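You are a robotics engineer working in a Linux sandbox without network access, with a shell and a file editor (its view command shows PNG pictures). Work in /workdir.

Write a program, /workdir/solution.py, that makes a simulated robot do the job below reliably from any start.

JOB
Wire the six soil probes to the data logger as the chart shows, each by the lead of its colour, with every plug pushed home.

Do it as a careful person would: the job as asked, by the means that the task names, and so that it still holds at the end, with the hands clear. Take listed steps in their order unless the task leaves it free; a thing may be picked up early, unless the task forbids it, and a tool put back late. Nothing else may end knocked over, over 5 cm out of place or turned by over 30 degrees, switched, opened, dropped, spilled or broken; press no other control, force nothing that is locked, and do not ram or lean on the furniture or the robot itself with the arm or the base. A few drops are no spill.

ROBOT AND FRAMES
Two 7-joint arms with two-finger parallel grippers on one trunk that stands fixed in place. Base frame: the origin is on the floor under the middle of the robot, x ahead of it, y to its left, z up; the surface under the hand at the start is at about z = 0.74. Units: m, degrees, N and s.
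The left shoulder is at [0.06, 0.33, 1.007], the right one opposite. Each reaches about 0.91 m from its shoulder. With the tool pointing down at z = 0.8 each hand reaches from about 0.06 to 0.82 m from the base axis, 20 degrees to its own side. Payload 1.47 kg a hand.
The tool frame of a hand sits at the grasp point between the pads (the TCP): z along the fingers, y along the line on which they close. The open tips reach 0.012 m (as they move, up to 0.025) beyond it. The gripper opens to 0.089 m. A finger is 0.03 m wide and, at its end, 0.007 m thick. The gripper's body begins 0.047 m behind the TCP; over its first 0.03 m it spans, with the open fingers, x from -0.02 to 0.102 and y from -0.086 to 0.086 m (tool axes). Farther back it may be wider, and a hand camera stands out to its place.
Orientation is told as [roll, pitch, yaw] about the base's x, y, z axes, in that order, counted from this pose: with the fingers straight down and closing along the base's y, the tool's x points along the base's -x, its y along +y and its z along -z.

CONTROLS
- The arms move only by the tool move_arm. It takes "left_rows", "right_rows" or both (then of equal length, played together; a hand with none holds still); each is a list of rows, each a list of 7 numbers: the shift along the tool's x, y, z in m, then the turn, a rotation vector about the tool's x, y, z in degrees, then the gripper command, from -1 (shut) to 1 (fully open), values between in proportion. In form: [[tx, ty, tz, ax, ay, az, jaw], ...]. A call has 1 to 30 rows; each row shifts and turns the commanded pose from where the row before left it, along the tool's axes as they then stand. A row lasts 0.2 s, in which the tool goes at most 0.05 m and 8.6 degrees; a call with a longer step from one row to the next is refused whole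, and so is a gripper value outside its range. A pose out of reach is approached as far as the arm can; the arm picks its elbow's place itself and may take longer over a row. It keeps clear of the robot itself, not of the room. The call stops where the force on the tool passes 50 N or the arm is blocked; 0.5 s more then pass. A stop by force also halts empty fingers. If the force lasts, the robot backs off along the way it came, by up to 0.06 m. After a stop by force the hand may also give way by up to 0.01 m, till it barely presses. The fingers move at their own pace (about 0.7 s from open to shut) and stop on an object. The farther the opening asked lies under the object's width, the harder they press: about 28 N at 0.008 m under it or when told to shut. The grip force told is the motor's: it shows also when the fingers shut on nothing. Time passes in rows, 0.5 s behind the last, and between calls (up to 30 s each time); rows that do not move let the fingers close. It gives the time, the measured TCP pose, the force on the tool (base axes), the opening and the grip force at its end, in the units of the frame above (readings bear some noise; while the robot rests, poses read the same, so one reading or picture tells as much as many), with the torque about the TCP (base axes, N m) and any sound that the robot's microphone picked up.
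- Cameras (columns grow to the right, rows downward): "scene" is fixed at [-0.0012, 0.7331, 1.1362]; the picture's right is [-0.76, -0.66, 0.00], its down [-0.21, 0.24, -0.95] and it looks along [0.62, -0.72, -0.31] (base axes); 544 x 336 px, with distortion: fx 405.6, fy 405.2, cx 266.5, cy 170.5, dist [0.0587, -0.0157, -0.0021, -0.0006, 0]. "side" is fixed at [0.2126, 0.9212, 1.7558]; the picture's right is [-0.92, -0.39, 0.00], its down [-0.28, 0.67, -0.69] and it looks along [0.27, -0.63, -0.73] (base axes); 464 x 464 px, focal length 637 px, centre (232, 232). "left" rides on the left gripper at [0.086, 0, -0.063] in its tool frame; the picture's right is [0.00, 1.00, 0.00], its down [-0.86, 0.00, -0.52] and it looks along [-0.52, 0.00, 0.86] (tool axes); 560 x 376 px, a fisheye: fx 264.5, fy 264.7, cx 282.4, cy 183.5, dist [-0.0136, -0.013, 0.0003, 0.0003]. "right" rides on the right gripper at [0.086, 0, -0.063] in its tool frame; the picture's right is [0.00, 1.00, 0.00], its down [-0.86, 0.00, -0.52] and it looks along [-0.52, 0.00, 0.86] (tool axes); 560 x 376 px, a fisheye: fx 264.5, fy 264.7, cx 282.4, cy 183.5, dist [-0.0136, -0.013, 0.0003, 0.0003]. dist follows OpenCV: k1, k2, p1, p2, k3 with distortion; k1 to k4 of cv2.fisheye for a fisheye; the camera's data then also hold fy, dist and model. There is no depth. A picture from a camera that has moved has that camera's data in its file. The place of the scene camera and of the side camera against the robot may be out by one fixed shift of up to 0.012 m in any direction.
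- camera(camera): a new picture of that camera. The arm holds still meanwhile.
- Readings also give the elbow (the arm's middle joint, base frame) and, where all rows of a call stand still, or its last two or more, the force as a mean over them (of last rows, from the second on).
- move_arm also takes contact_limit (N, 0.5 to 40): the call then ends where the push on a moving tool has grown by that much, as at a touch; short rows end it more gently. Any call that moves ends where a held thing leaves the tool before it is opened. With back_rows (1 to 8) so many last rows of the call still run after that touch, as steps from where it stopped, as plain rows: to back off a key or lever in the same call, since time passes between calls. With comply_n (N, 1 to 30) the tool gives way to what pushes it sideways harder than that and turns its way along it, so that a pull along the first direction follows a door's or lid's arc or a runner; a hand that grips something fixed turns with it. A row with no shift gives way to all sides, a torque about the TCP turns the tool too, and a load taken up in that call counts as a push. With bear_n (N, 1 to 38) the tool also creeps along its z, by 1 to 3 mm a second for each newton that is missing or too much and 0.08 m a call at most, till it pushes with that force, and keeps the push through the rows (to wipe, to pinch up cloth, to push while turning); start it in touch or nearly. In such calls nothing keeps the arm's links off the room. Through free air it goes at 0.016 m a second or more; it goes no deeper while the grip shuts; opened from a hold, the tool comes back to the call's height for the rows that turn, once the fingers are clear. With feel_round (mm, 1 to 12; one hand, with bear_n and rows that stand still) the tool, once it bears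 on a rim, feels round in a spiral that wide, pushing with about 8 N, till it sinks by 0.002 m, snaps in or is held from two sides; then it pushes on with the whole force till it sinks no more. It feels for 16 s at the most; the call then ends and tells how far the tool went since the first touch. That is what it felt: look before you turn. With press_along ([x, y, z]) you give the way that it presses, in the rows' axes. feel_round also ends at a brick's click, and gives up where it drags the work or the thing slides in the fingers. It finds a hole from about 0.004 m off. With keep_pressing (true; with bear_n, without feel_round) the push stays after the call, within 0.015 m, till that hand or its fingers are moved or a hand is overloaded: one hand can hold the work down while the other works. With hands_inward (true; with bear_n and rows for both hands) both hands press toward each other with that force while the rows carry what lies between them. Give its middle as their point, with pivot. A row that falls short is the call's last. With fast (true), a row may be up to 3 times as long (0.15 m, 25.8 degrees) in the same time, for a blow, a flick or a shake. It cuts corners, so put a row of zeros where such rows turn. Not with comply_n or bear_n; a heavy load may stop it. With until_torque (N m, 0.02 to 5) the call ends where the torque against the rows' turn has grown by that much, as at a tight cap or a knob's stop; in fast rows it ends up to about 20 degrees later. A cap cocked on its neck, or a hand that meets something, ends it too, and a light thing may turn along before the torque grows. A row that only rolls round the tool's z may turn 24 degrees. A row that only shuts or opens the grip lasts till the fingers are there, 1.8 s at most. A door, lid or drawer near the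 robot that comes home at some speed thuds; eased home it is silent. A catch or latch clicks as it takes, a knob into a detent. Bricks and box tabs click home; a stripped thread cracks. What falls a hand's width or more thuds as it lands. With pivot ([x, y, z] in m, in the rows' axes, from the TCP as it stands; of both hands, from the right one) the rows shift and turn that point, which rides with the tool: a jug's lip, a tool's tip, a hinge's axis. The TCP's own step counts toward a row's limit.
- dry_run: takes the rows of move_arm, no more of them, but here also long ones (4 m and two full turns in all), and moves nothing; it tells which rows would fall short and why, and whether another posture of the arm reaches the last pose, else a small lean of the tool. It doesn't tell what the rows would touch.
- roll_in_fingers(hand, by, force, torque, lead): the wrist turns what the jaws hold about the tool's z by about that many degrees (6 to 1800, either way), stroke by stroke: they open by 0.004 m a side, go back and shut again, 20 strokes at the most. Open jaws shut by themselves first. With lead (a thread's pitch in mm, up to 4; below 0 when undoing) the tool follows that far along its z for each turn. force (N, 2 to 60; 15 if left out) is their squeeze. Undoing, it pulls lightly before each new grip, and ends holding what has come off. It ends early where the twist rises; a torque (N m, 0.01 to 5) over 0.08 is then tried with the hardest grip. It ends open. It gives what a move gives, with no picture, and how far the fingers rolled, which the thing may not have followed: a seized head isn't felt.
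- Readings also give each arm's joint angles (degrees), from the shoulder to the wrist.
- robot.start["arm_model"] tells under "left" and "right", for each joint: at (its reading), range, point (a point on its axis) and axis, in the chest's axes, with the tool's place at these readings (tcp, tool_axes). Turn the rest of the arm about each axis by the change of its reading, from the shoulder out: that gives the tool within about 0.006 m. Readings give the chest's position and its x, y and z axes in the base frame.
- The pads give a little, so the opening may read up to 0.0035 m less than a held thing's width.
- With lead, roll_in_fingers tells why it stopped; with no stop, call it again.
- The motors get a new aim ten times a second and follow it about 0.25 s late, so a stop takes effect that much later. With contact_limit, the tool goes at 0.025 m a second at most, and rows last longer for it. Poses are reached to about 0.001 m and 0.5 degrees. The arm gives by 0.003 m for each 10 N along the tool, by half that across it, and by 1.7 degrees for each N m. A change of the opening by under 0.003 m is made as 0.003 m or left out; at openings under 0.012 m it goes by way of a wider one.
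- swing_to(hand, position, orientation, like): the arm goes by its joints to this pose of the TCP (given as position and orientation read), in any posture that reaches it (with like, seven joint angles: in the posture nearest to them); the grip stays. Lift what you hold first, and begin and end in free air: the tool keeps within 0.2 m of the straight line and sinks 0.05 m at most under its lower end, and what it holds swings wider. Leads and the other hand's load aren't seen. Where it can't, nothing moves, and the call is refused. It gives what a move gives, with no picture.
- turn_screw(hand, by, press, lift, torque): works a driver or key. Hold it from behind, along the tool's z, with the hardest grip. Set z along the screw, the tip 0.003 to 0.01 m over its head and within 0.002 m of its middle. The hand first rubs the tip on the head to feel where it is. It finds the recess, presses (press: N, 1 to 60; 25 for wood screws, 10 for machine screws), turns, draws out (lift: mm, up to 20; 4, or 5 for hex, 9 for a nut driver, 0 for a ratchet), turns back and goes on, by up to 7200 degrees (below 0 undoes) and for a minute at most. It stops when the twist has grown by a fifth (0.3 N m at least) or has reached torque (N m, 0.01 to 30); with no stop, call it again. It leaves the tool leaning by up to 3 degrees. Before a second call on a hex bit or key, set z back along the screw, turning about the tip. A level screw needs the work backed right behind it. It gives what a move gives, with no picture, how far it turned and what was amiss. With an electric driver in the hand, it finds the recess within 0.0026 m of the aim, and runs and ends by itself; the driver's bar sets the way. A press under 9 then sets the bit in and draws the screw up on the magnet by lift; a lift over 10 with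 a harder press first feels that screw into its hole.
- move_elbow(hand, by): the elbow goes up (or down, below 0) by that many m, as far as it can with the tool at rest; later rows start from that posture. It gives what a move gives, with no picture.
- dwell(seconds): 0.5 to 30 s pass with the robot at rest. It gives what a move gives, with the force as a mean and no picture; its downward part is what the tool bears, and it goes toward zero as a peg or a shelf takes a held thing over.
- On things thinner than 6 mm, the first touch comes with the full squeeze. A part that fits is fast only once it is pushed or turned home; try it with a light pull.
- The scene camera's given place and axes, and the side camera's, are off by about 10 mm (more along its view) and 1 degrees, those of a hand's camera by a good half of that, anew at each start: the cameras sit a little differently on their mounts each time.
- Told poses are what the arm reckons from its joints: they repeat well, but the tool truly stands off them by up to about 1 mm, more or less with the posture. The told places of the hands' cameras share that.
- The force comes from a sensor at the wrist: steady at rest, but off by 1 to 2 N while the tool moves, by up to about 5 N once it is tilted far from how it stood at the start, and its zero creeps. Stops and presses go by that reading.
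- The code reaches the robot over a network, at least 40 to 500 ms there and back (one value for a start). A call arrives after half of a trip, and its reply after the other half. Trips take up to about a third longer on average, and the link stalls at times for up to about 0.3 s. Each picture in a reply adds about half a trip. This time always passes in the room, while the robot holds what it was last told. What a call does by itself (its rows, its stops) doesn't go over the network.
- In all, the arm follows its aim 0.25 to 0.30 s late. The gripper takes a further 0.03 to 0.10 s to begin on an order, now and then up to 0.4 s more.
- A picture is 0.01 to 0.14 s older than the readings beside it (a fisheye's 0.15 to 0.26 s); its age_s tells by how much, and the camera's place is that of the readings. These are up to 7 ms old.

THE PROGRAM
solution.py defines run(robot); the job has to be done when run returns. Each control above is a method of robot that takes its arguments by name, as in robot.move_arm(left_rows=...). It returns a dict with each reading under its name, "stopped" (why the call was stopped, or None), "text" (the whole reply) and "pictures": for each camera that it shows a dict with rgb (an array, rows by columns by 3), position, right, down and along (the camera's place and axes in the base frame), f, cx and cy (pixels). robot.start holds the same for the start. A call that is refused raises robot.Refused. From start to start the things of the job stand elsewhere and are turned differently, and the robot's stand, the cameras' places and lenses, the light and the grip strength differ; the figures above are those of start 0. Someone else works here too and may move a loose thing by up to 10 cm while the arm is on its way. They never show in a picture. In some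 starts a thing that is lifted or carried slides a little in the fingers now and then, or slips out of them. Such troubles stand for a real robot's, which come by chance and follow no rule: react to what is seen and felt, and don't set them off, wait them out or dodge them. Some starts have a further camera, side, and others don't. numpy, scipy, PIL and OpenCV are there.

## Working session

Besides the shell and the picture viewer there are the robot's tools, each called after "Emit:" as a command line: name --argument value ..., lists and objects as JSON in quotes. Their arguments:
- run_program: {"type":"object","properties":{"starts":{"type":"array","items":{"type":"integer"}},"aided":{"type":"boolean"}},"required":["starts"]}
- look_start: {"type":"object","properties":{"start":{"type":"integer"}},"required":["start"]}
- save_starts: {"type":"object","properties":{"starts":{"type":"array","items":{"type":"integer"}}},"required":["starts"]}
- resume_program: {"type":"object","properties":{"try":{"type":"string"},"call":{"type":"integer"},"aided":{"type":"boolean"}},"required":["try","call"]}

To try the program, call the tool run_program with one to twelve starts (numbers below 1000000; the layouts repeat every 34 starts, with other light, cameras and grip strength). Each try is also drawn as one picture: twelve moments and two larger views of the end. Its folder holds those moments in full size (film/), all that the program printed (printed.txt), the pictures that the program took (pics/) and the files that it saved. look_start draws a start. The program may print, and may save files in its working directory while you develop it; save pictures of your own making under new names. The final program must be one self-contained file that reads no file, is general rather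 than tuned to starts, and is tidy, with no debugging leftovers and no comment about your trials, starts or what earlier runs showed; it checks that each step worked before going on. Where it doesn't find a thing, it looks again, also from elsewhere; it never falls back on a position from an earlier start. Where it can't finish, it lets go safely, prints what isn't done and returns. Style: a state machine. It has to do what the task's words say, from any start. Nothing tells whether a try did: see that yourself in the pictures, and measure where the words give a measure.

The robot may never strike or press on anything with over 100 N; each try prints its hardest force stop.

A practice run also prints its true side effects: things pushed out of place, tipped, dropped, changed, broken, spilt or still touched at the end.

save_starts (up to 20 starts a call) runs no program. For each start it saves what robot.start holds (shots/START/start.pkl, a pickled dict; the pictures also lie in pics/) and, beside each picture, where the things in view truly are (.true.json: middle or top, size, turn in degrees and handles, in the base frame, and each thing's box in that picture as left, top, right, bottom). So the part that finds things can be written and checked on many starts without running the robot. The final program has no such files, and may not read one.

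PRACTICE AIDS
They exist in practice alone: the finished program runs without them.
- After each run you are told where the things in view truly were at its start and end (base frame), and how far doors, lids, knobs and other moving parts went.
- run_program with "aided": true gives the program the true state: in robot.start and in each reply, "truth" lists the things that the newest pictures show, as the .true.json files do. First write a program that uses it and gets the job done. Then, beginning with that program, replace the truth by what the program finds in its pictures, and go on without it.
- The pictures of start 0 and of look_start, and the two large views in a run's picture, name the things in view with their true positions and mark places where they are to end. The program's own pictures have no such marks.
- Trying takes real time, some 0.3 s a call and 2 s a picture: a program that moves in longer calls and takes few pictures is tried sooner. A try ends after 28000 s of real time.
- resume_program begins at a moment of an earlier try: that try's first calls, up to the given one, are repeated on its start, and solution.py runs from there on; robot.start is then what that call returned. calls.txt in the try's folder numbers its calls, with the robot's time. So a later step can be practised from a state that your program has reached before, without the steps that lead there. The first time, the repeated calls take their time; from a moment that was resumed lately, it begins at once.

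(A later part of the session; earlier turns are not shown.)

```bash
cd /workdir && cat src/p6_plan.py
```

```text
# ---------------------------------------------------------------- what is where, and what to do next

GRIP_GAP = 0.022
CARRY_HEIGHT = 0.09
FINGER_DEPTH = 0.0245
FINGER_TIPS = np.array([[x, y * side, FINGER_DEPTH] for x in np.linspace(-0.016, 0.016, 9)
                        for y in (0.011, 0.0145, 0.018) for side in (1, -1)])
GRIPPER_SECTIONS = np.array([  # tool z, least and greatest x, half width
    [0.0245, -0.016, 0.016, 0.018], [0.011, -0.016, 0.016, 0.025], [-0.018, -0.016, 0.016, 0.027],
    [-0.032, -0.014, 0.014, 0.044], [-0.043, -0.007, 0.007, 0.062], [-0.05, -0.007, 0.007, 0.062],
    [-0.045, -0.024, 0.024, 0.048], [-0.065, -0.026, 0.026, 0.053], [-0.085, -0.028, 0.028, 0.05],
    [-0.105, -0.03, 0.03, 0.049], [-0.085, -0.055, -0.03, 0.018], [-0.05, 0.075, 0.108, 0.016]])
OPEN_HULL, HOLDING_HULL, SHUT_HULL = (
    np.array([[x, y * (half - closing * (high < 0.02 and z > -0.06)), z] for z, low, high, half in GRIPPER_SECTIONS
              for x in np.linspace(low, high, 3) for y in np.linspace(-1, 1, 5)])
    for closing in (0, GRIP_GAP / 2 - BARREL_RADIUS, GRIP_GAP / 2))
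STANDOFF = 0.02
LEAST_CLEARANCE = 0.005
RAKE_ROLL, RAKE_STROKE = 38 * DEG, 0.045
HOLD_APART = 0.14  # between the socket and the fingers that hold the logger down
RELAY_COST, RAKE_COST = 0.15, 0.25  # over that of the easiest way straight into a socket


@dataclass(frozen=True)
class Grip:
    """The fingers' lean and roll in degrees, and the barrel's place from the pads' middle in millimetres."""
    lean: int
    roll: int
    ahead: int
    aside: int = 0

    @property
    def gaps(self):
        """Between what the gripper reads when it has this part of the plug, and nothing else."""
        return (0.005, 0.0105) if self.ahead > 25 else (0.002, 0.0042) if self.ahead < -25 else (0.009, 0.0138)


# A firm grip lets the barrel's front stand out, so that it can be pushed home.
# A slight one, also on the boot or the pin, serves to lay the plug elsewhere.
FIRM_GRIPS = [Grip(lean, roll, 9) for lean, roll in ((3, 0), (7, 0), (3, 7), (3, -7), (7, 7), (7, -7), (12, 0))]
SLIGHT_GRIPS = [Grip(0, roll, ahead) for roll in (0, 7, -7, 12, -12, 16, -16, 20, -20)
                for ahead in (9, -5, 18, -16, 32, -32) if abs(roll) <= 12 or abs(ahead) < 20]


@dataclass(frozen=True)
class Twist:
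    """The hand's roll at a socket, and how far it swings to either side while it pushes, in degrees."""
    roll: int
    swing: int


TWISTS = [Twist(roll, swing) for roll in (0, 7, -7, 14, -14, 20, -20, 26, -26) for swing in (12, 9, 6)]


def second_hold(socket, grip):
    """A plug in the hand's frame, when it was taken as it stuck in its socket."""
    return Plug(socket.colour, np.array([0.0105, 0, -0.018]), 0.0, -grip.lean * DEG)


def hand_frame(axes):
    """The tool's axes named like the base's: x toward the held plug's pin, z up."""
    return axes @ FINGERS_DOWN


def hull_at(place, axes, hull=OPEN_HULL):
    return place + hull @ axes.T


def parking(side, middle):
    """Where the hand of this side waits while the other one works round the middle."""
    return np.array([0.33, np.clip(middle[1] + 0.4 * side, -0.38, 0.56), 0.97])


@dataclass
class Route:
    """A way to take a plug into a socket. With a spot, or with a stroke of the shut fingers that rakes it
    away from a box, it only gets the plug to a better place on the table."""
    arm: Arm
    posture: Posture
    plug: Plug
    pose: tuple  # of the hand, down at the plug
    cost: float
    grip: Grip = None
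    socket: Socket = None
    twist: Twist = None
    spot: Plug = None
    stroke: np.ndarray = None


def cheapest(routes):
    return min((route for route in routes if route is not None), key=lambda route: route.cost, default=None)


class Bench:
    """The boxes, the sockets and the loose plugs as last seen, and the routes that they allow."""

    def __init__(self, arms, boxes, sockets):
        self.arms, self.boxes, self.sockets = arms, boxes, sockets
        self.table_z = np.mean([box.middle[2] for box in boxes]) - SOCKET_HEIGHT
        self.loose = {colour: [] for colour in HUES}
        self.points = table_grid(boxes)
        self.room = np.zeros(self.points.shape[:2])
        self.front = boxes[LOGGER].middle[0]  # a plug that lies nearer to the robot is close to the table's edge
        self.stance = None  # the arm at work and its posture
        self.attempts = Counter()  # by colour, since its last plug went home
        self.missed_places = []  # where the fingers failed to get a plug
        self.used_spots = []
        self.known_twists = {}
        self.missed_sockets = []  # where a plug failed to go in, and with which stance

    def place_box(self, number, box):
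        self.boxes[number], self.known_twists = box, {}

    def place_of(self, socket):
        return self.boxes[socket.box].sockets[socket.number]

    def seated(self, socket):
        """The plug as it stands when it is home in the socket."""
        box = self.boxes[socket.box]
        return Plug(socket.colour, self.place_of(socket) - BARREL_HALF * box.inward, box.yaw)

    def stuck(self, view, socket):
        """The plug that the view shows in the socket, home or not. None if there is none."""
        guess = self.seated(socket).moved(np.array([-0.004, 0, 0, 0, 0]))
        plug = fit_plug([view], guess, np.array([0.01, 0.0003, 0.00005, 0.03, 0.02]))
        return plug if plug.score > 0.65 else None

    def is_bare(self, view, socket):
        """Whether the view shows the socket with no plug in it."""
        return (self.stuck(view, socket) is None
                and find_mark(view, self.boxes[socket.box], self.place_of(socket), 0.002) is not None)

    def resting(self, plug):
        """A loose plug as it can lie: flat on the table, unless it was clearly seen to lie on something."""
        rise = plug.rise if abs(plug.rise) > 4 * DEG else 0.0
        lowest = self.table_z + BARREL_RADIUS + BARREL_HALF * abs(np.sin(rise))
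        return replace(plug, middle=at_height(plug.middle, max(plug.middle[2], lowest)), rise=rise)

    def empty(self, colour):
        return [socket for socket in self.sockets if socket.colour == colour and not socket.done]

    def wanted(self, colour):
        """The best seen loose plugs of a colour, as many as it has empty sockets."""
        return self.loose[colour][:len(self.empty(colour))]

    def filled(self, box):
        return [socket.number for socket in self.sockets if socket.box == box and socket.done]

    def box_distance(self, points):
        return np.min([box.distance(points) for box in self.boxes], 0)

    def update(self, view):
        """Notes the plugs and the free room that the view shows. Returns the plugs."""
        points, visible = self.points, open_table(view, self.points, self.boxes)
        rays = unit(points - view.place)
        for socket in self.sockets:
            if socket.done:
                visible &= sum(self.seated(socket).outline(view.place, rays, 0.001)) < 0.1
        maps = {name: image * visible for name, image in colour_maps(view, points, MAP_STEP).items()}
        found = [plug for colour in HUES if self.empty(colour) for plug in find_plugs(maps, points, MAP_STEP, colour)]
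        bare = visible & (sum(maps.values()) < 0.6) & (np.log(view.sample(points).max(2) + 6) > view.grey.max() - 1)
        for plug in found:
            bare &= norm(points - plug.tip) > 0.003
        bare = cv2.morphologyEx(bare.astype(np.uint8), cv2.MORPH_CLOSE, np.ones((2, 2), np.uint8))
        self.room = cv2.distanceTransform(bare, cv2.DIST_L2, 3) * MAP_STEP
        for colour, plugs in self.loose.items():
            plugs = [replace(plug, score=0.98 * plug.score) for plug in plugs
                     if self.room.flat[norm(points - plug.middle).argmin()] < 0.003]
            self.loose[colour] = distinct(plugs + [plug for plug in found if plug.colour == colour])[:2]
        return found

    def forget(self, plug):
        self.loose[plug.colour] = [other for other in self.loose[plug.colour]
                                   if norm(other.middle - plug.middle) > PLUG_SPACING]

    def note(self, plug):
        self.forget(plug)
        self.loose[plug.colour].insert(0, plug)

    def neighbours(self, plug):
        return [other for colour in HUES for other in self.wanted(colour)
                if PLUG_SPACING < norm(other.middle - plug.middle) < 0.06]

    # ------------------------------------------------------------ poses of the hand

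    def grip_pose(self, plug, grip):
        """The pose round a lying plug in which the fingers just touch the table."""
        axes = attitude(plug.yaw, grip.lean * DEG + plug.rise, grip.roll * DEG)
        line = plug.middle + axes[:, :2] @ [grip.ahead, grip.aside] / 1000
        return line + axes[:, 2] * (self.table_z - (FINGER_TIPS @ axes[2]).min() - line[2]) / axes[2, 2], axes

    def socket_pose(self, socket, held, roll, depth):
        """The pose that puts the tip of a held plug this deep into the socket."""
        box = self.boxes[socket.box]
        axes = attitude(box.yaw, -held.rise, roll * DEG)
        return self.place_of(socket) + depth * box.inward - hand_frame(axes) @ held.tip, axes

    def clearance(self, place, axes, hull=OPEN_HULL):
        """How far the gripper stays from the boxes and from the plugs in them."""
        hull = hull_at(place, axes, hull)
        return min([self.box_distance(hull).min()]
                   + [self.seated(socket).distance(hull).min() - 0.001 for socket in self.sockets if socket.done])

    def finger_room(self, plug, grip):
        """How far the fingers stay from this plug and from its neighbours when they come down round it."""
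        place, axes = self.grip_pose(plug, grip)
        tips = place + FINGER_TIPS @ axes.T
        tips += np.outer(plug.middle[2] - tips[:, 2], axes[:, 2] / axes[2, 2])
        return min(other.distance(tips).min() for other in [plug, *self.neighbours(plug)])

    def last_joint(self, arm, posture, place, axes):
        """The last joint's angle at a pose, or None where the arm can't well get there."""
        angle, stretch, elbow = arm.model.solve(place, axes, posture.swivel)
        middle = self.boxes[LOGGER].middle
        apart = min(norm((point - parking(-arm.side, middle))[:2]) for point in (place, place + 0.08 * axes[:, 0]))
        if 0.24 < stretch < 0.627 and -158 * DEG < angle < 165 * DEG and apart > 0.19 and elbow[1] > middle[1] - 0.42:
            return angle
        return None

    def joins(self, route, goal):
        """Whether the arm gets from the plug to a pose, turning the hand the short way."""
        joints = [self.last_joint(route.arm, route.posture, *pose) for pose in (route.pose, goal)]
        return None not in joints and route.arm.model.whole_turns(route.pose, joints[0], goal, joints[1]) == 0

    # ------------------------------------------------------------ routes

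    def stances(self, plug, pose, cost, **details):
        """A route for each arm and posture that reaches the pose."""
        tips = pose[0] + FINGER_DEPTH * pose[1][:, 2]
        cost += sum(0.2 * ramp(norm(tips - place), 0.03, 0.005) for place in self.missed_places)
        return [Route(arm, posture, plug, pose, cost + 0.008 * ((arm, posture) != self.stance), **details)
                for arm in self.arms.values() for posture in (ELBOW_UP[arm.hand], ELBOW_IN)
                if self.last_joint(arm, posture, *pose) is not None]

    def takes(self, plug, grips):
        """The ways to take hold of a plug, the cheapest first."""
        takes = []
        for grip in grips:
            tightness = {aside: 40 * max(0, 0.002 - self.finger_room(plug, replace(grip, aside=aside))) + 0.002 * abs(aside)
                         for aside in ((0, 2, -2, 4, -4, 6, -6) if self.neighbours(plug) else (0,))}
            grip = replace(grip, aside=min(tightness, key=tightness.get))
            pose = self.grip_pose(plug, grip)
            if self.clearance(*pose) > LEAST_CLEARANCE:
                cost = (0.002 * (grip.lean + abs(grip.roll) + abs(grip.ahead - 9)) + tightness[grip.aside]
                        + 0.4 * plug.clutter[np.abs(PLUG_SPAN + grip.ahead) < 20].max())
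                takes += self.stances(plug, pose, cost, grip=grip)
        return sorted(takes, key=lambda take: take.cost)

    def twists(self, socket, lean):
        """The twists for which the boxes and their plugs leave room at a socket, with their costs, the cheapest first."""
        key = socket.box, socket.number, lean
        if key not in self.known_twists:
            held, options = Plug(socket.colour, np.array([0.009, 0, -0.0225]), 0, -lean * DEG), []
            around = [thing for thing in self.boxes + [self.seated(other) for other in self.sockets
                                                       if other.done and other is not socket]
                      if thing is not self.boxes[socket.box] and thing.distance(self.place_of(socket)) < 0.12]
            for twist in TWISTS:
                rolls = twist.roll - twist.swing, twist.roll + twist.swing
                before, home, beyond = (np.vstack([hull_at(*self.socket_pose(socket, held, roll, depth), HOLDING_HULL)
                                                   for roll in rolls]) for depth in (-STANDOFF, PIN_LENGTH, PIN_LENGTH + 0.004))
                room = min((thing.distance(np.vstack([before, beyond])).min() for thing in around), default=1)
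                if room > 0.002 and self.boxes[socket.box].distance(home).min() > LEAST_CLEARANCE:
                    options.append((0.002 * abs(twist.roll) + 0.01 * (12 - twist.swing) + 8 * max(0, 0.012 - room), twist))
            options.sort(key=lambda option: option[0])
            self.known_twists[key] = options
        return self.known_twists[key]

    def into_socket(self, take, socket):
        """The take as a route to the socket, if the arm gets there with room to twist the plug. Else None."""
        held = take.plug.seen_from(take.pose[0], hand_frame(take.pose[1]))
        least = min((cost for grip in FIRM_GRIPS for cost, _ in self.twists(socket, grip.lean)), default=0)
        for cost, twist in self.twists(socket, take.grip.lean)[:7]:
            home, *swung = (self.socket_pose(socket, held, twist.roll + side * twist.swing, PIN_LENGTH + 0.006)
                            for side in (0, 1, -1))
            if self.joins(take, home):
                angle, stretch = np.abs([take.arm.model.solve(*pose, take.posture.swivel)[:2] for pose in swung]).max(0)
                if stretch < 0.638 and angle < 170 * DEG:
                    cost += (max(0, angle / DEG - 150) / 1000 + max(0, stretch - 0.62) - least
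                             + 0.06 * self.missed_sockets.count((socket, take.arm, take.posture)))
                    return replace(take, socket=socket, twist=twist, cost=take.cost + cost)
        return None

    def direct_route(self, plug, socket):
        best = None
        for take in self.takes(plug, FIRM_GRIPS):
            if best is None or take.cost < best.cost:
                best = cheapest([best, self.into_socket(take, socket)])
        return best

    def spots(self, plug):
        """Places and headings in which the plug could be laid down, the handiest first."""
        points, room = self.points[::16, ::16].reshape(-1, 3), self.room[::16, ::16].ravel()
        usable = (self.box_distance(points) > 0.085) & (points[:, 0] > self.front) & (room > 0.006)
        for other in self.sockets:
            if other.colour == plug.colour and other.done:
                usable &= norm(points - self.place_of(other)) < 0.42
        for other in [other for other in self.used_spots if other.colour == plug.colour][-3:]:
            usable &= norm(points - other.middle) > 0.05
        spots = [(abs(norm(point - plug.middle) - 0.04) + 0.04 * abs(turn) + 8 * max(0, 0.032 - free),
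                  Plug(plug.colour, point, wrap(plug.yaw + turn), score=1.0))
                 for point, free in zip(points[usable], room[usable]) for turn in np.arange(-150, 151, 30) * DEG]
        return [spot for _, spot in sorted(spots, key=lambda entry: entry[0])[:500]]

    def relay_route(self, takes, socket):
        """A route by one of the best takes to a free spot from which the plug can go straight to the socket."""
        takes = [take for take in takes if take.cost < takes[0].cost + 0.03][:6]
        for spot in self.spots(takes[0].plug) if takes else ():
            take = next((take for take in takes if self.joins(take, self.grip_pose(spot, take.grip))), None)
            spring = np.clip(0.6 * wrap(takes[0].plug.yaw - spot.yaw), -0.5, 0.5)  # the lead turns the plug back
            onward = (self.direct_route(replace(spot, yaw=spot.yaw + turn), socket)
                      for turn in (min(spring, -0.2), max(spring, 0.2)))
            if take and all(route and route.cost < RELAY_COST for route in onward):
                return replace(take, socket=socket, spot=spot, cost=take.cost + RELAY_COST)
        return None

    def rake_route(self, plug, socket):
        """A route that brings the shut fingers down between a box and a plug close to it, or its lead."""
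        targets = [(plug.middle, 0.015, 0)] + [(point, 0.006, TAIL_STEP * i) for i, point in enumerate(plug.tail)][2::2]
        routes = []
        for target, margin, distance in targets if self.box_distance(plug.middle) < 0.06 else ():
            box = min(self.boxes, key=lambda box: box.distance(target))
            stroke = -(RAKE_STROKE + 0.6 * distance) * box.inward
            for side in (1, -1):
                axes = attitude(box.yaw + side * np.pi / 2, 0, -side * RAKE_ROLL)
                place = at_height(target + margin * box.inward, self.table_z) - axes @ [0, side * 0.007, FINGER_DEPTH]
                room = min(self.clearance(place + lift * UP, axes, SHUT_HULL) for lift in (0, 0.018))
                if room > LEAST_CLEARANCE:
                    place = place + min(room - LEAST_CLEARANCE, 0.005) * box.inward
                    routes += self.stances(plug, (place, axes), RAKE_COST + 0.3 * distance, socket=socket, stroke=stroke)
        return cheapest(route for route in routes if self.joins(route, (route.pose[0] + route.stroke, route.pose[1])))

    def route(self, plug, socket):
        """The cheapest route for the plug, or None."""
        direct = self.direct_route(plug, socket)
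        if direct and direct.cost < RELAY_COST:
            return direct
        return cheapest([direct, self.relay_route(self.takes(plug, SLIGHT_GRIPS), socket), self.rake_route(plug, socket)])

    def push_route(self, arm, socket):
        """A route by which this arm takes the plug that sticks in a socket, to push it on. Or None."""
        grip = FIRM_GRIPS[0]
        pose = self.socket_pose(socket, second_hold(socket, grip), 0, PIN_LENGTH)
        takes = [Route(arm, posture, self.seated(socket), pose, cost, grip)
                 for posture, cost in ((ELBOW_UP[arm.hand], 0), (ELBOW_OUT, 0.01), (ELBOW_IN, 0.03))]
        return cheapest(self.into_socket(take, socket) for take in takes)

    def holding_pose(self, arm, route):
        """The pose in which this arm's fingertips stand on the logger, clear of the hand on the route."""
        socket, box = route.socket, self.boxes[LOGGER]
        roll = arm.side * (10 + max(0, -arm.side * route.twist.roll))
        tips = (self.place_of(socket) - arm.side * HOLD_APART * box.across + 0.035 * box.inward
                + (box.SHAPES[box.kind][4] - SOCKET_HEIGHT) * UP)
        for lean in range(10, 60, 3):
            axes = attitude(arm.model.azimuth(tips) + np.pi, -lean * DEG, roll * DEG)
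            place = tips - FINGER_DEPTH * axes[:, 2]
            if arm.model.solve(place, axes, ELBOW_UP[arm.hand].swivel)[1] < 0.61:
                break
        return place, axes

    def carry_path(self, start, goal):
        """Poses that take a held plug from one pose to another, low over the table and round the boxes."""
        poses = [(at_height(start[0], max(start[0][2], self.table_z + 0.055)), start[1])]
        for place, axes in poses_between(start, goal, 7):
            place = at_height(place, self.table_z + CARRY_HEIGHT)
            while self.box_distance(place) < 0.085 or self.clearance(place, axes) < 0.01:
                place = place - 0.005 * self.boxes[LOGGER].inward
            poses.append((place, axes))
        return poses + [goal]

    # ------------------------------------------------------------ the order of the work

    def exposure(self, plug):
        """How badly the plug is placed for waiting: close to a box, or close to the table's edge."""
        return ramp(self.box_distance(plug.middle), 0.08, 0.04) + ramp(plug.middle[0] - self.front, 0.03, -0.04)

    def covering(self, socket, plug):
        """How likely a lead in this socket is to lie over the plug. It runs out in a V toward its other socket."""
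        start, inward = self.place_of(socket), self.boxes[socket.box].inward
        bend = np.mean([self.place_of(other) for other in self.sockets if other.colour == socket.colour], 0) - 0.24 * inward
        course = np.vstack([np.linspace(start, start - 0.07 * inward, 5), np.linspace(start - 0.07 * inward, bend, 12)])
        return ramp(norm((course - plug.middle)[:, :2]).min(), 0.06, 0.02) * (1 + self.exposure(plug))

    def next_route(self):
        """The route to take next, or None.

        The planters come first: no hand can hold them, and a lead that is fast at one end can't be pushed off
        the table. Then comes what is badly placed, easy to get, and would lie least over the plugs that wait.
        """
        moves = []
        for colour in HUES:
            plugs, sockets = self.wanted(colour), self.empty(colour)
            effort = [[min(getattr(self.direct_route(plug, socket), "cost", 1), RELAY_COST) for socket in sockets]
                      for plug in plugs]
            for i, j in np.ndindex(len(plugs), len(sockets)):
                plug, socket = plugs[i], sockets[j]
                rivals = [(other, its_socket) for name in HUES if name != colour for other in self.wanted(name)
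                          for its_socket in self.empty(name)[:1]]
                moves.append((0.5 * len(sockets) * (socket.box == LOGGER) - 0.15 * self.exposure(plug)
                              + 0.1 * sum(self.covering(socket, other) - self.covering(its_socket, plug) / len(sockets)
                                          for other, its_socket in rivals)
                              + 0.5 * (effort[i][j] + (effort[1 - i][1 - j] if len(plugs) > 1 else 0))
                              + 0.02 * self.attempts[colour], plug, socket))
        routes = (self.route(plug, socket) for _, plug, socket in sorted(moves, key=lambda move: move[0]))
        return next((route for route in routes if route), None)
```

```bash
cd /workdir && cat src/p5_arm.py src/p1_geometry.py
```

```text
# ---------------------------------------------------------------- the arms

FULL_GAP = 0.0888
TRAVEL_Z = 0.93
TO_AND_FRO = np.array([1, 1, -1, -1, -1, -1, 1, 1]) / 2


@dataclass(frozen=True)
class Posture:
    """A side for the elbow: its swivel, the span that counts as this side, and joint angles in degrees."""
    swivel: float
    span: tuple
    joints: tuple


ELBOW_IN = Posture(-60 * DEG, (-85 * DEG, -42 * DEG), (106, 52, -98, 106, 50, 86))
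ELBOW_OUT = Posture(10 * DEG, (-6 * DEG, 35 * DEG), (25, 5, 5, 111, 0, 66))
ELBOW_UP = {  # the right elbow stays a little inward, as the wall is close on that side
    "right": Posture(-25 * DEG, (-42 * DEG, -14 * DEG), (107, 18, -83, 110, 19, 68)), "left": ELBOW_OUT}


class Kinematics:
    """Where the elbow and the wrist stand for a pose of the tool.

    The swivel tells the elbow's place round the line from shoulder to wrist: 0 is on top, below 0 inward.
    """

    def __init__(self, start, hand):
        model = start["arm_model"][hand]
        points, axes = np.array(model["point"]), unit(np.array(model["axis"]))
        self.side = 1 if hand == "left" else -1
        self.shoulder = points[0] + start["chest position"]
        self.upper_arm, self.forearm = norm(points[3] - points[0]), norm(points[4] - points[3])
        self.crank = np.arccos(abs(unit(points[4] - points[3]) @ axes[4]))
        self.hand_length = abs((model["tcp"] - points[4]) @ axes[6])
        self.hand_offset = norm(np.cross(model["tcp"] - points[4], axes[6]))

    def azimuth(self, place):
        return np.arctan2(place[1] - self.shoulder[1], place[0] - self.shoulder[0])

    def solve(self, place, axes, swivel):
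        """The last joint's angle, the distance from shoulder to wrist, and the elbow's place."""
        fingers = axes[:, 2]
        top = place - self.hand_length * fingers - self.shoulder
        offset = unit(top)
        for _ in range(8):
            wrist = top - self.hand_offset * offset
            line, stretch = unit(wrist), norm(wrist)
            outward = unit(np.array([-line[1], line[0], 0]))
            bulge = np.cos(swivel) * np.cross(line, outward) + np.sin(swivel) * self.side * outward
            bend = np.arccos(np.clip((stretch ** 2 + self.forearm ** 2 - self.upper_arm ** 2)
                                     / (2 * stretch * self.forearm), -1, 1))
            ahead = np.cos(bend + self.crank) * line - np.sin(bend + self.crank) * bulge
            offset = unit(ahead - (ahead @ fingers) * fingers)
        elbow = self.shoulder + wrist - self.forearm * (np.cos(bend) * line - np.sin(bend) * bulge)
        return -self.side * np.arctan2(offset @ axes[:, 1], -offset @ axes[:, 0]) % (2 * np.pi) - np.pi, stretch, elbow

    def within_reach(self, place, axes):
        """The place, drawn in toward the shoulder as far as it takes to get there with ease."""
        inward = unit(at_height(self.shoulder - place, 0))
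        while self.solve(place, axes, 0)[1] > 0.6:
            place = place + 0.01 * inward
        return place

    def whole_turns(self, start, start_joint, goal, goal_joint):
        """The whole turns that the wrist's stop adds to the short way from one pose to another."""
        short_way = wrap(attitude_angles(goal[1])[0] - attitude_angles(start[1])[0])
        sweep = self.azimuth(goal[0]) - self.azimuth(start[0])
        return round((self.side * (goal_joint - start_joint) + sweep - short_way) / (2 * np.pi))


class Arm:
    """One arm with its gripper and camera. `readings` is shared by both arms and kept up to date."""

    def __init__(self, robot, hand, readings):
        self.robot, self.hand, self.readings = robot, hand, readings
        self.model = Kinematics(robot.start, hand)
        self.side = self.model.side
        self.jaw = 1.0
        self.mount, self.grey = np.zeros(6), np.zeros(3)
        self.heard = ""
        self.aim = self.pose  # the commanded pose; the measured one scatters round it

    def _read(self, name):
        return np.array(self.readings[f"{self.hand}_{name}"], float)

    @property
    def place(self):
        return self._read("position")

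    @property
    def axes(self):
        return Rotation.from_euler("xyz", self._read("orientation"), degrees=True).as_matrix() @ FINGERS_DOWN

    @property
    def pose(self):
        return self.place, self.axes

    @property
    def joints(self):
        return np.radians(self._read("joint angles"))

    @property
    def swivel(self):
        pose, elbow = self.pose, self._read("elbow")
        return min(np.arange(-100, 90, 5) * DEG, key=lambda swivel: norm(self.model.solve(*pose, swivel)[2] - elbow))

    @property
    def force(self):
        return self._read("contact_force")

    @property
    def torque(self):
        return self._read("wrist_torque")

    @property
    def gap(self):
        return float(self._read("finger_gap"))

    def _call(self, control, **arguments):
        """Returns whether the control ran to its end."""
        try:
            reply = control(**arguments)
        except self.robot.Refused as refusal:
            raise Trouble(f"the {self.hand} arm refused a move ({refusal})") from refusal
        self.readings.update(reply)
        self.heard += "".join(line for line in reply["text"].splitlines() if line.startswith("heard"))
        return not reply["stopped"]

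    def play(self, steps, rest=0, **options):
        """Runs steps (shift and turn in the tool's axes), then rests. False if it was stopped."""
        rows = [[*map(float, step), self.jaw] for step in [*steps, *np.zeros((rest, 6))]]
        ended = all(self._call(self.robot.move_arm, **{f"{self.hand}_rows": rows[i:i + 30]}, **options)
                    for i in range(0, len(rows), 30))
        place, axes = self.aim
        for step in steps:
            place, axes = place + axes @ step[:3], axes @ Rotation.from_rotvec(step[3:], degrees=True).as_matrix()
        trust = 0.25 if ended and self.is_at(place, axes, 0.002) else 1.0
        turn = Rotation.from_matrix(self.axes @ axes.T).as_rotvec()
        self.aim = place + trust * (self.place - place), Rotation.from_rotvec(trust * turn).as_matrix() @ axes
        return ended

    def steps(self, *poses, stride=0.04):
        """Steps through the poses, each turn going the short way."""
        place, angles, steps = self.aim[0], attitude_angles(self.aim[1]), []
        for goal, axes in poses:
            change = wrap(attitude_angles(axes) - angles)
            count = int(max(1, np.ceil(norm(goal - place) / stride), np.ceil(np.abs(change).sum() / (8.4 * DEG))))
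            for i in range(count):
                before, after = (attitude(*(angles + change * k / count)) for k in (i, i + 1))
                steps.append([*(goal - place) @ before / count,
                              *Rotation.from_matrix(before.T @ after).as_rotvec(degrees=True)])
            place, angles = goal, angles + change
        return steps

    def angle_to(self, axes):
        return Rotation.from_matrix(self.axes.T @ axes).magnitude()

    def is_at(self, place, axes, within=0.006):
        return norm(self.place - place) < within and self.angle_to(axes) < 3 * DEG

    def move(self, *poses, stride=0.04, rest=0, **options):
        """Goes through the poses and checks that it got to the last."""
        if not self.play(self.steps(*poses, stride=stride), rest, **options):
            raise Trouble(f"the {self.hand} arm was stopped on its way")
        if not self.is_at(*poses[-1]):
            self.play(self.steps(poses[-1], stride=stride), rest, **options)
        if not self.is_at(*poses[-1]):
            raise Trouble(f"the {self.hand} arm fell short of its goal")

    def feel_toward(self, place, force, stride):
        """Creeps toward a place. Returns whether it touched something on the way."""
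        return not self.play(self.steps((place, self.aim[1]), stride=stride), contact_limit=force)

    def shift(self, by, **options):
        self.move((self.aim[0] + by, self.aim[1]), **options)

    def press(self, along, force, **options):
        """Pushes along a direction with a force, as told by the sensor."""
        self.play(options.pop("steps", []), bear_n=float(force), press_along=(along @ self.axes).tolist(), **options)
        self.aim = self.pose

    def twist(self, point, along, force, swing, shift, turn):
        """Pushes along a line through the point while it swings to and fro about that line.

        Meanwhile the point also makes the shift and the turn. The swing and the turn are in degrees.
        """
        axes, count = self.axes, len(TO_AND_FRO)
        steps = [[*shift / count @ axes, *(share * swing * along + turn / count) @ axes] for share in TO_AND_FRO]
        self.press(along, force, steps=steps, pivot=((point - self.place) @ axes).tolist())

    def set_gap(self, gap):
        self.jaw = 2 * gap / FULL_GAP - 1
        self.play([], rest=1)

    def rise(self):
        if self.place[2] < TRAVEL_Z - 0.02:
            self.move((self.model.within_reach(at_height(self.place, TRAVEL_Z), self.axes), self.axes))

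    def travel(self, place, axes, rest=0):
        """Takes the empty hand to a pose in free air, turning the way that its wrist allows."""
        self.rise()
        last_joint = self.model.solve(place, axes, self.swivel)[0]
        turns = self.model.whole_turns(self.pose, self.joints[6], (place, axes), last_joint)
        way = poses_between(self.pose, (place, axes), 7, turns)[1:-1]
        self.move(*[(self.model.within_reach(*pose), pose[1]) for pose in way], (place, axes), rest=rest)

    def take_posture(self, posture, last_joint):
        """Swings the empty hand to a place in free air where the elbow can change sides."""
        self.rise()
        clear = np.array([min(self.place[0], 0.46), self.place[1], max(self.place[2], 0.99)])  # of the tall planters
        self.move((self.model.within_reach(clear, self.axes), self.axes))
        place = np.array([0.48, 0.08 * self.side, 0.98])
        last_joint = np.clip(last_joint, -135 * DEG, 135 * DEG)
        turn = last_joint - self.model.solve(place, attitude(0), posture.swivel)[0]
        axes, like = attitude(self.side * turn), [*posture.joints, last_joint / DEG]
        orientation = Rotation.from_matrix(axes @ FINGERS_DOWN).as_euler("xyz", degrees=True)
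        if not self._call(self.robot.swing_to, hand=self.hand, position=place.tolist(),
                          orientation=orientation.tolist(), like=[float(angle) for angle in like]):
            self.aim = self.pose
            raise Trouble(f"the {self.hand} arm was stopped in a swing")
        self.aim = place, axes

    def adopt(self, posture, place, axes):
        """Puts the elbow on the posture's side, unless it is there, for work at this pose."""
        if not posture.span[0] <= self.swivel <= posture.span[1]:
            self.take_posture(posture, self.model.solve(place, axes, posture.swivel)[0])

    def park(self, place):
        """Takes the empty hand out of the other's way. The right elbow goes inward, away from the wall."""
        axes = attitude(self.model.azimuth(place) - self.side * np.sign(self.joints[6]) * 45 * DEG)
        if self.hand == "right":
            self.adopt(ELBOW_IN, place, axes)
        self.travel(place, axes)

    def look(self):
        return View(self.robot.camera(camera=self.hand)["pictures"][self.hand], self.hand, self.mount, self.grey)


"""Wires six soil probes to a data logger as the chart behind the logger shows.

The hand cameras find the sockets, the chart and the plugs. A state machine then takes one plug
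after the other from the table, feels it into its socket and pushes it home.
Lengths are in metres and angles in radians, unless they are said to be in degrees.
"""
from collections import Counter
from dataclasses import dataclass, field, replace
from enum import Enum, auto

import cv2
import numpy as np
from scipy.ndimage import map_coordinates, maximum_filter
from scipy.optimize import least_squares, linear_sum_assignment
from scipy.spatial.transform import Rotation
from scipy.special import expit

UP = np.array([0.0, 0.0, 1.0])
DEG = np.pi / 180
HANDS = ("right", "left")
FINGERS_DOWN = np.diag([-1.0, 1.0, -1.0])


class Trouble(Exception):
    """A step did not work."""


class Snag(Trouble):
    """The hand can't take what it holds any farther."""


# ---------------------------------------------------------------- geometry

def wrap(angle):
    return (angle + np.pi) % (2 * np.pi) - np.pi


def norm(v):
    return np.linalg.norm(v, axis=-1)


def unit(v):
    return v / norm(v)[..., None]


def heading(yaw, rise=0.0):
    return np.array([np.cos(yaw) * np.cos(rise), np.sin(yaw) * np.cos(rise), np.sin(rise)])


def at_height(point, z):
    return np.array([point[0], point[1], z])


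def grid(origin, right, down, columns, rows):
    return origin + columns[None, :, None] * right + rows[:, None, None] * down


def attitude(yaw, lean=0.0, roll=0.0):
    """Tool axes: the fingers lean toward the heading, and the whole is rolled about the heading."""
    return Rotation.from_euler("ZXY", [yaw, roll, -lean]).as_matrix() @ FINGERS_DOWN


def attitude_angles(axes):
    yaw, roll, pitch = Rotation.from_matrix(axes @ FINGERS_DOWN).as_euler("ZXY")
    return np.array([yaw, -pitch, roll])


def poses_between(start, goal, count, turns=0):
    """Poses evenly spread from one to another. The yaw goes the short way, plus so many whole turns."""
    angles = attitude_angles(start[1])
    turn = wrap(attitude_angles(goal[1]) - angles) + [2 * np.pi * turns, 0, 0]
    return [(start[0] + share * (goal[0] - start[0]), attitude(*(angles + share * turn)))
            for share in np.linspace(0, 1, count)]


class View:
    """A picture of a fisheye hand camera, with the camera's place."""

    def __init__(self, picture, hand, mount, grey=None):
        self.hand, self.grey = hand, grey
        self.rgb = np.asarray(picture["rgb"])
        self.focal = np.array([picture["f"], picture.get("fy", picture["f"])])
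        self.centre = np.array([picture["cx"], picture["cy"]])
        self.dist = np.array(picture["dist"], float)
        self.told_place = np.array(picture["position"], float)
        self.told_axes = np.column_stack([picture["right"], picture["down"], picture["along"]])
        self.remount(mount)

    def remount(self, mount):
        """Corrects the told place by a shift and a turn in the camera's own axes."""
        self.place = self.told_place + self.told_axes @ mount[:3]
        self.axes = self.told_axes @ Rotation.from_rotvec(mount[3:]).as_matrix()

    def _bent(self, angle):
        return angle * np.polyval([*self.dist[3::-1], 1.0], angle ** 2)

    def pixel(self, points):
        local = (points - self.place) @ self.axes
        radius = norm(local[..., :2]) + 1e-12
        scale = self._bent(np.arctan2(radius, local[..., 2])) / radius
        return local[..., :2] * scale[..., None] * self.focal + self.centre

    def ray(self, pixels):
        offset = (pixels - self.centre) / self.focal
        radius = angle = norm(offset) + 1e-12
        for _ in range(6):
            angle = angle + radius - self._bent(angle)
        sideways = offset * (np.sin(angle) / radius)[..., None]
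        return np.concatenate([sideways, np.cos(angle)[..., None]], -1) @ self.axes.T

    def shows(self, points, margin=6):
        pixels = self.pixel(points)
        inside = (pixels > margin) & (pixels < np.array(self.rgb.shape[1::-1]) - margin)
        return inside.all(-1) & (norm((pixels - self.centre) / self.focal) < 1.0)

    def sample(self, points, image=None):
        pixels = self.pixel(points).astype(np.float32)
        image = self.rgb if image is None else image
        return cv2.remap(image.astype(np.float32), pixels[..., 0], pixels[..., 1], cv2.INTER_LINEAR)
```

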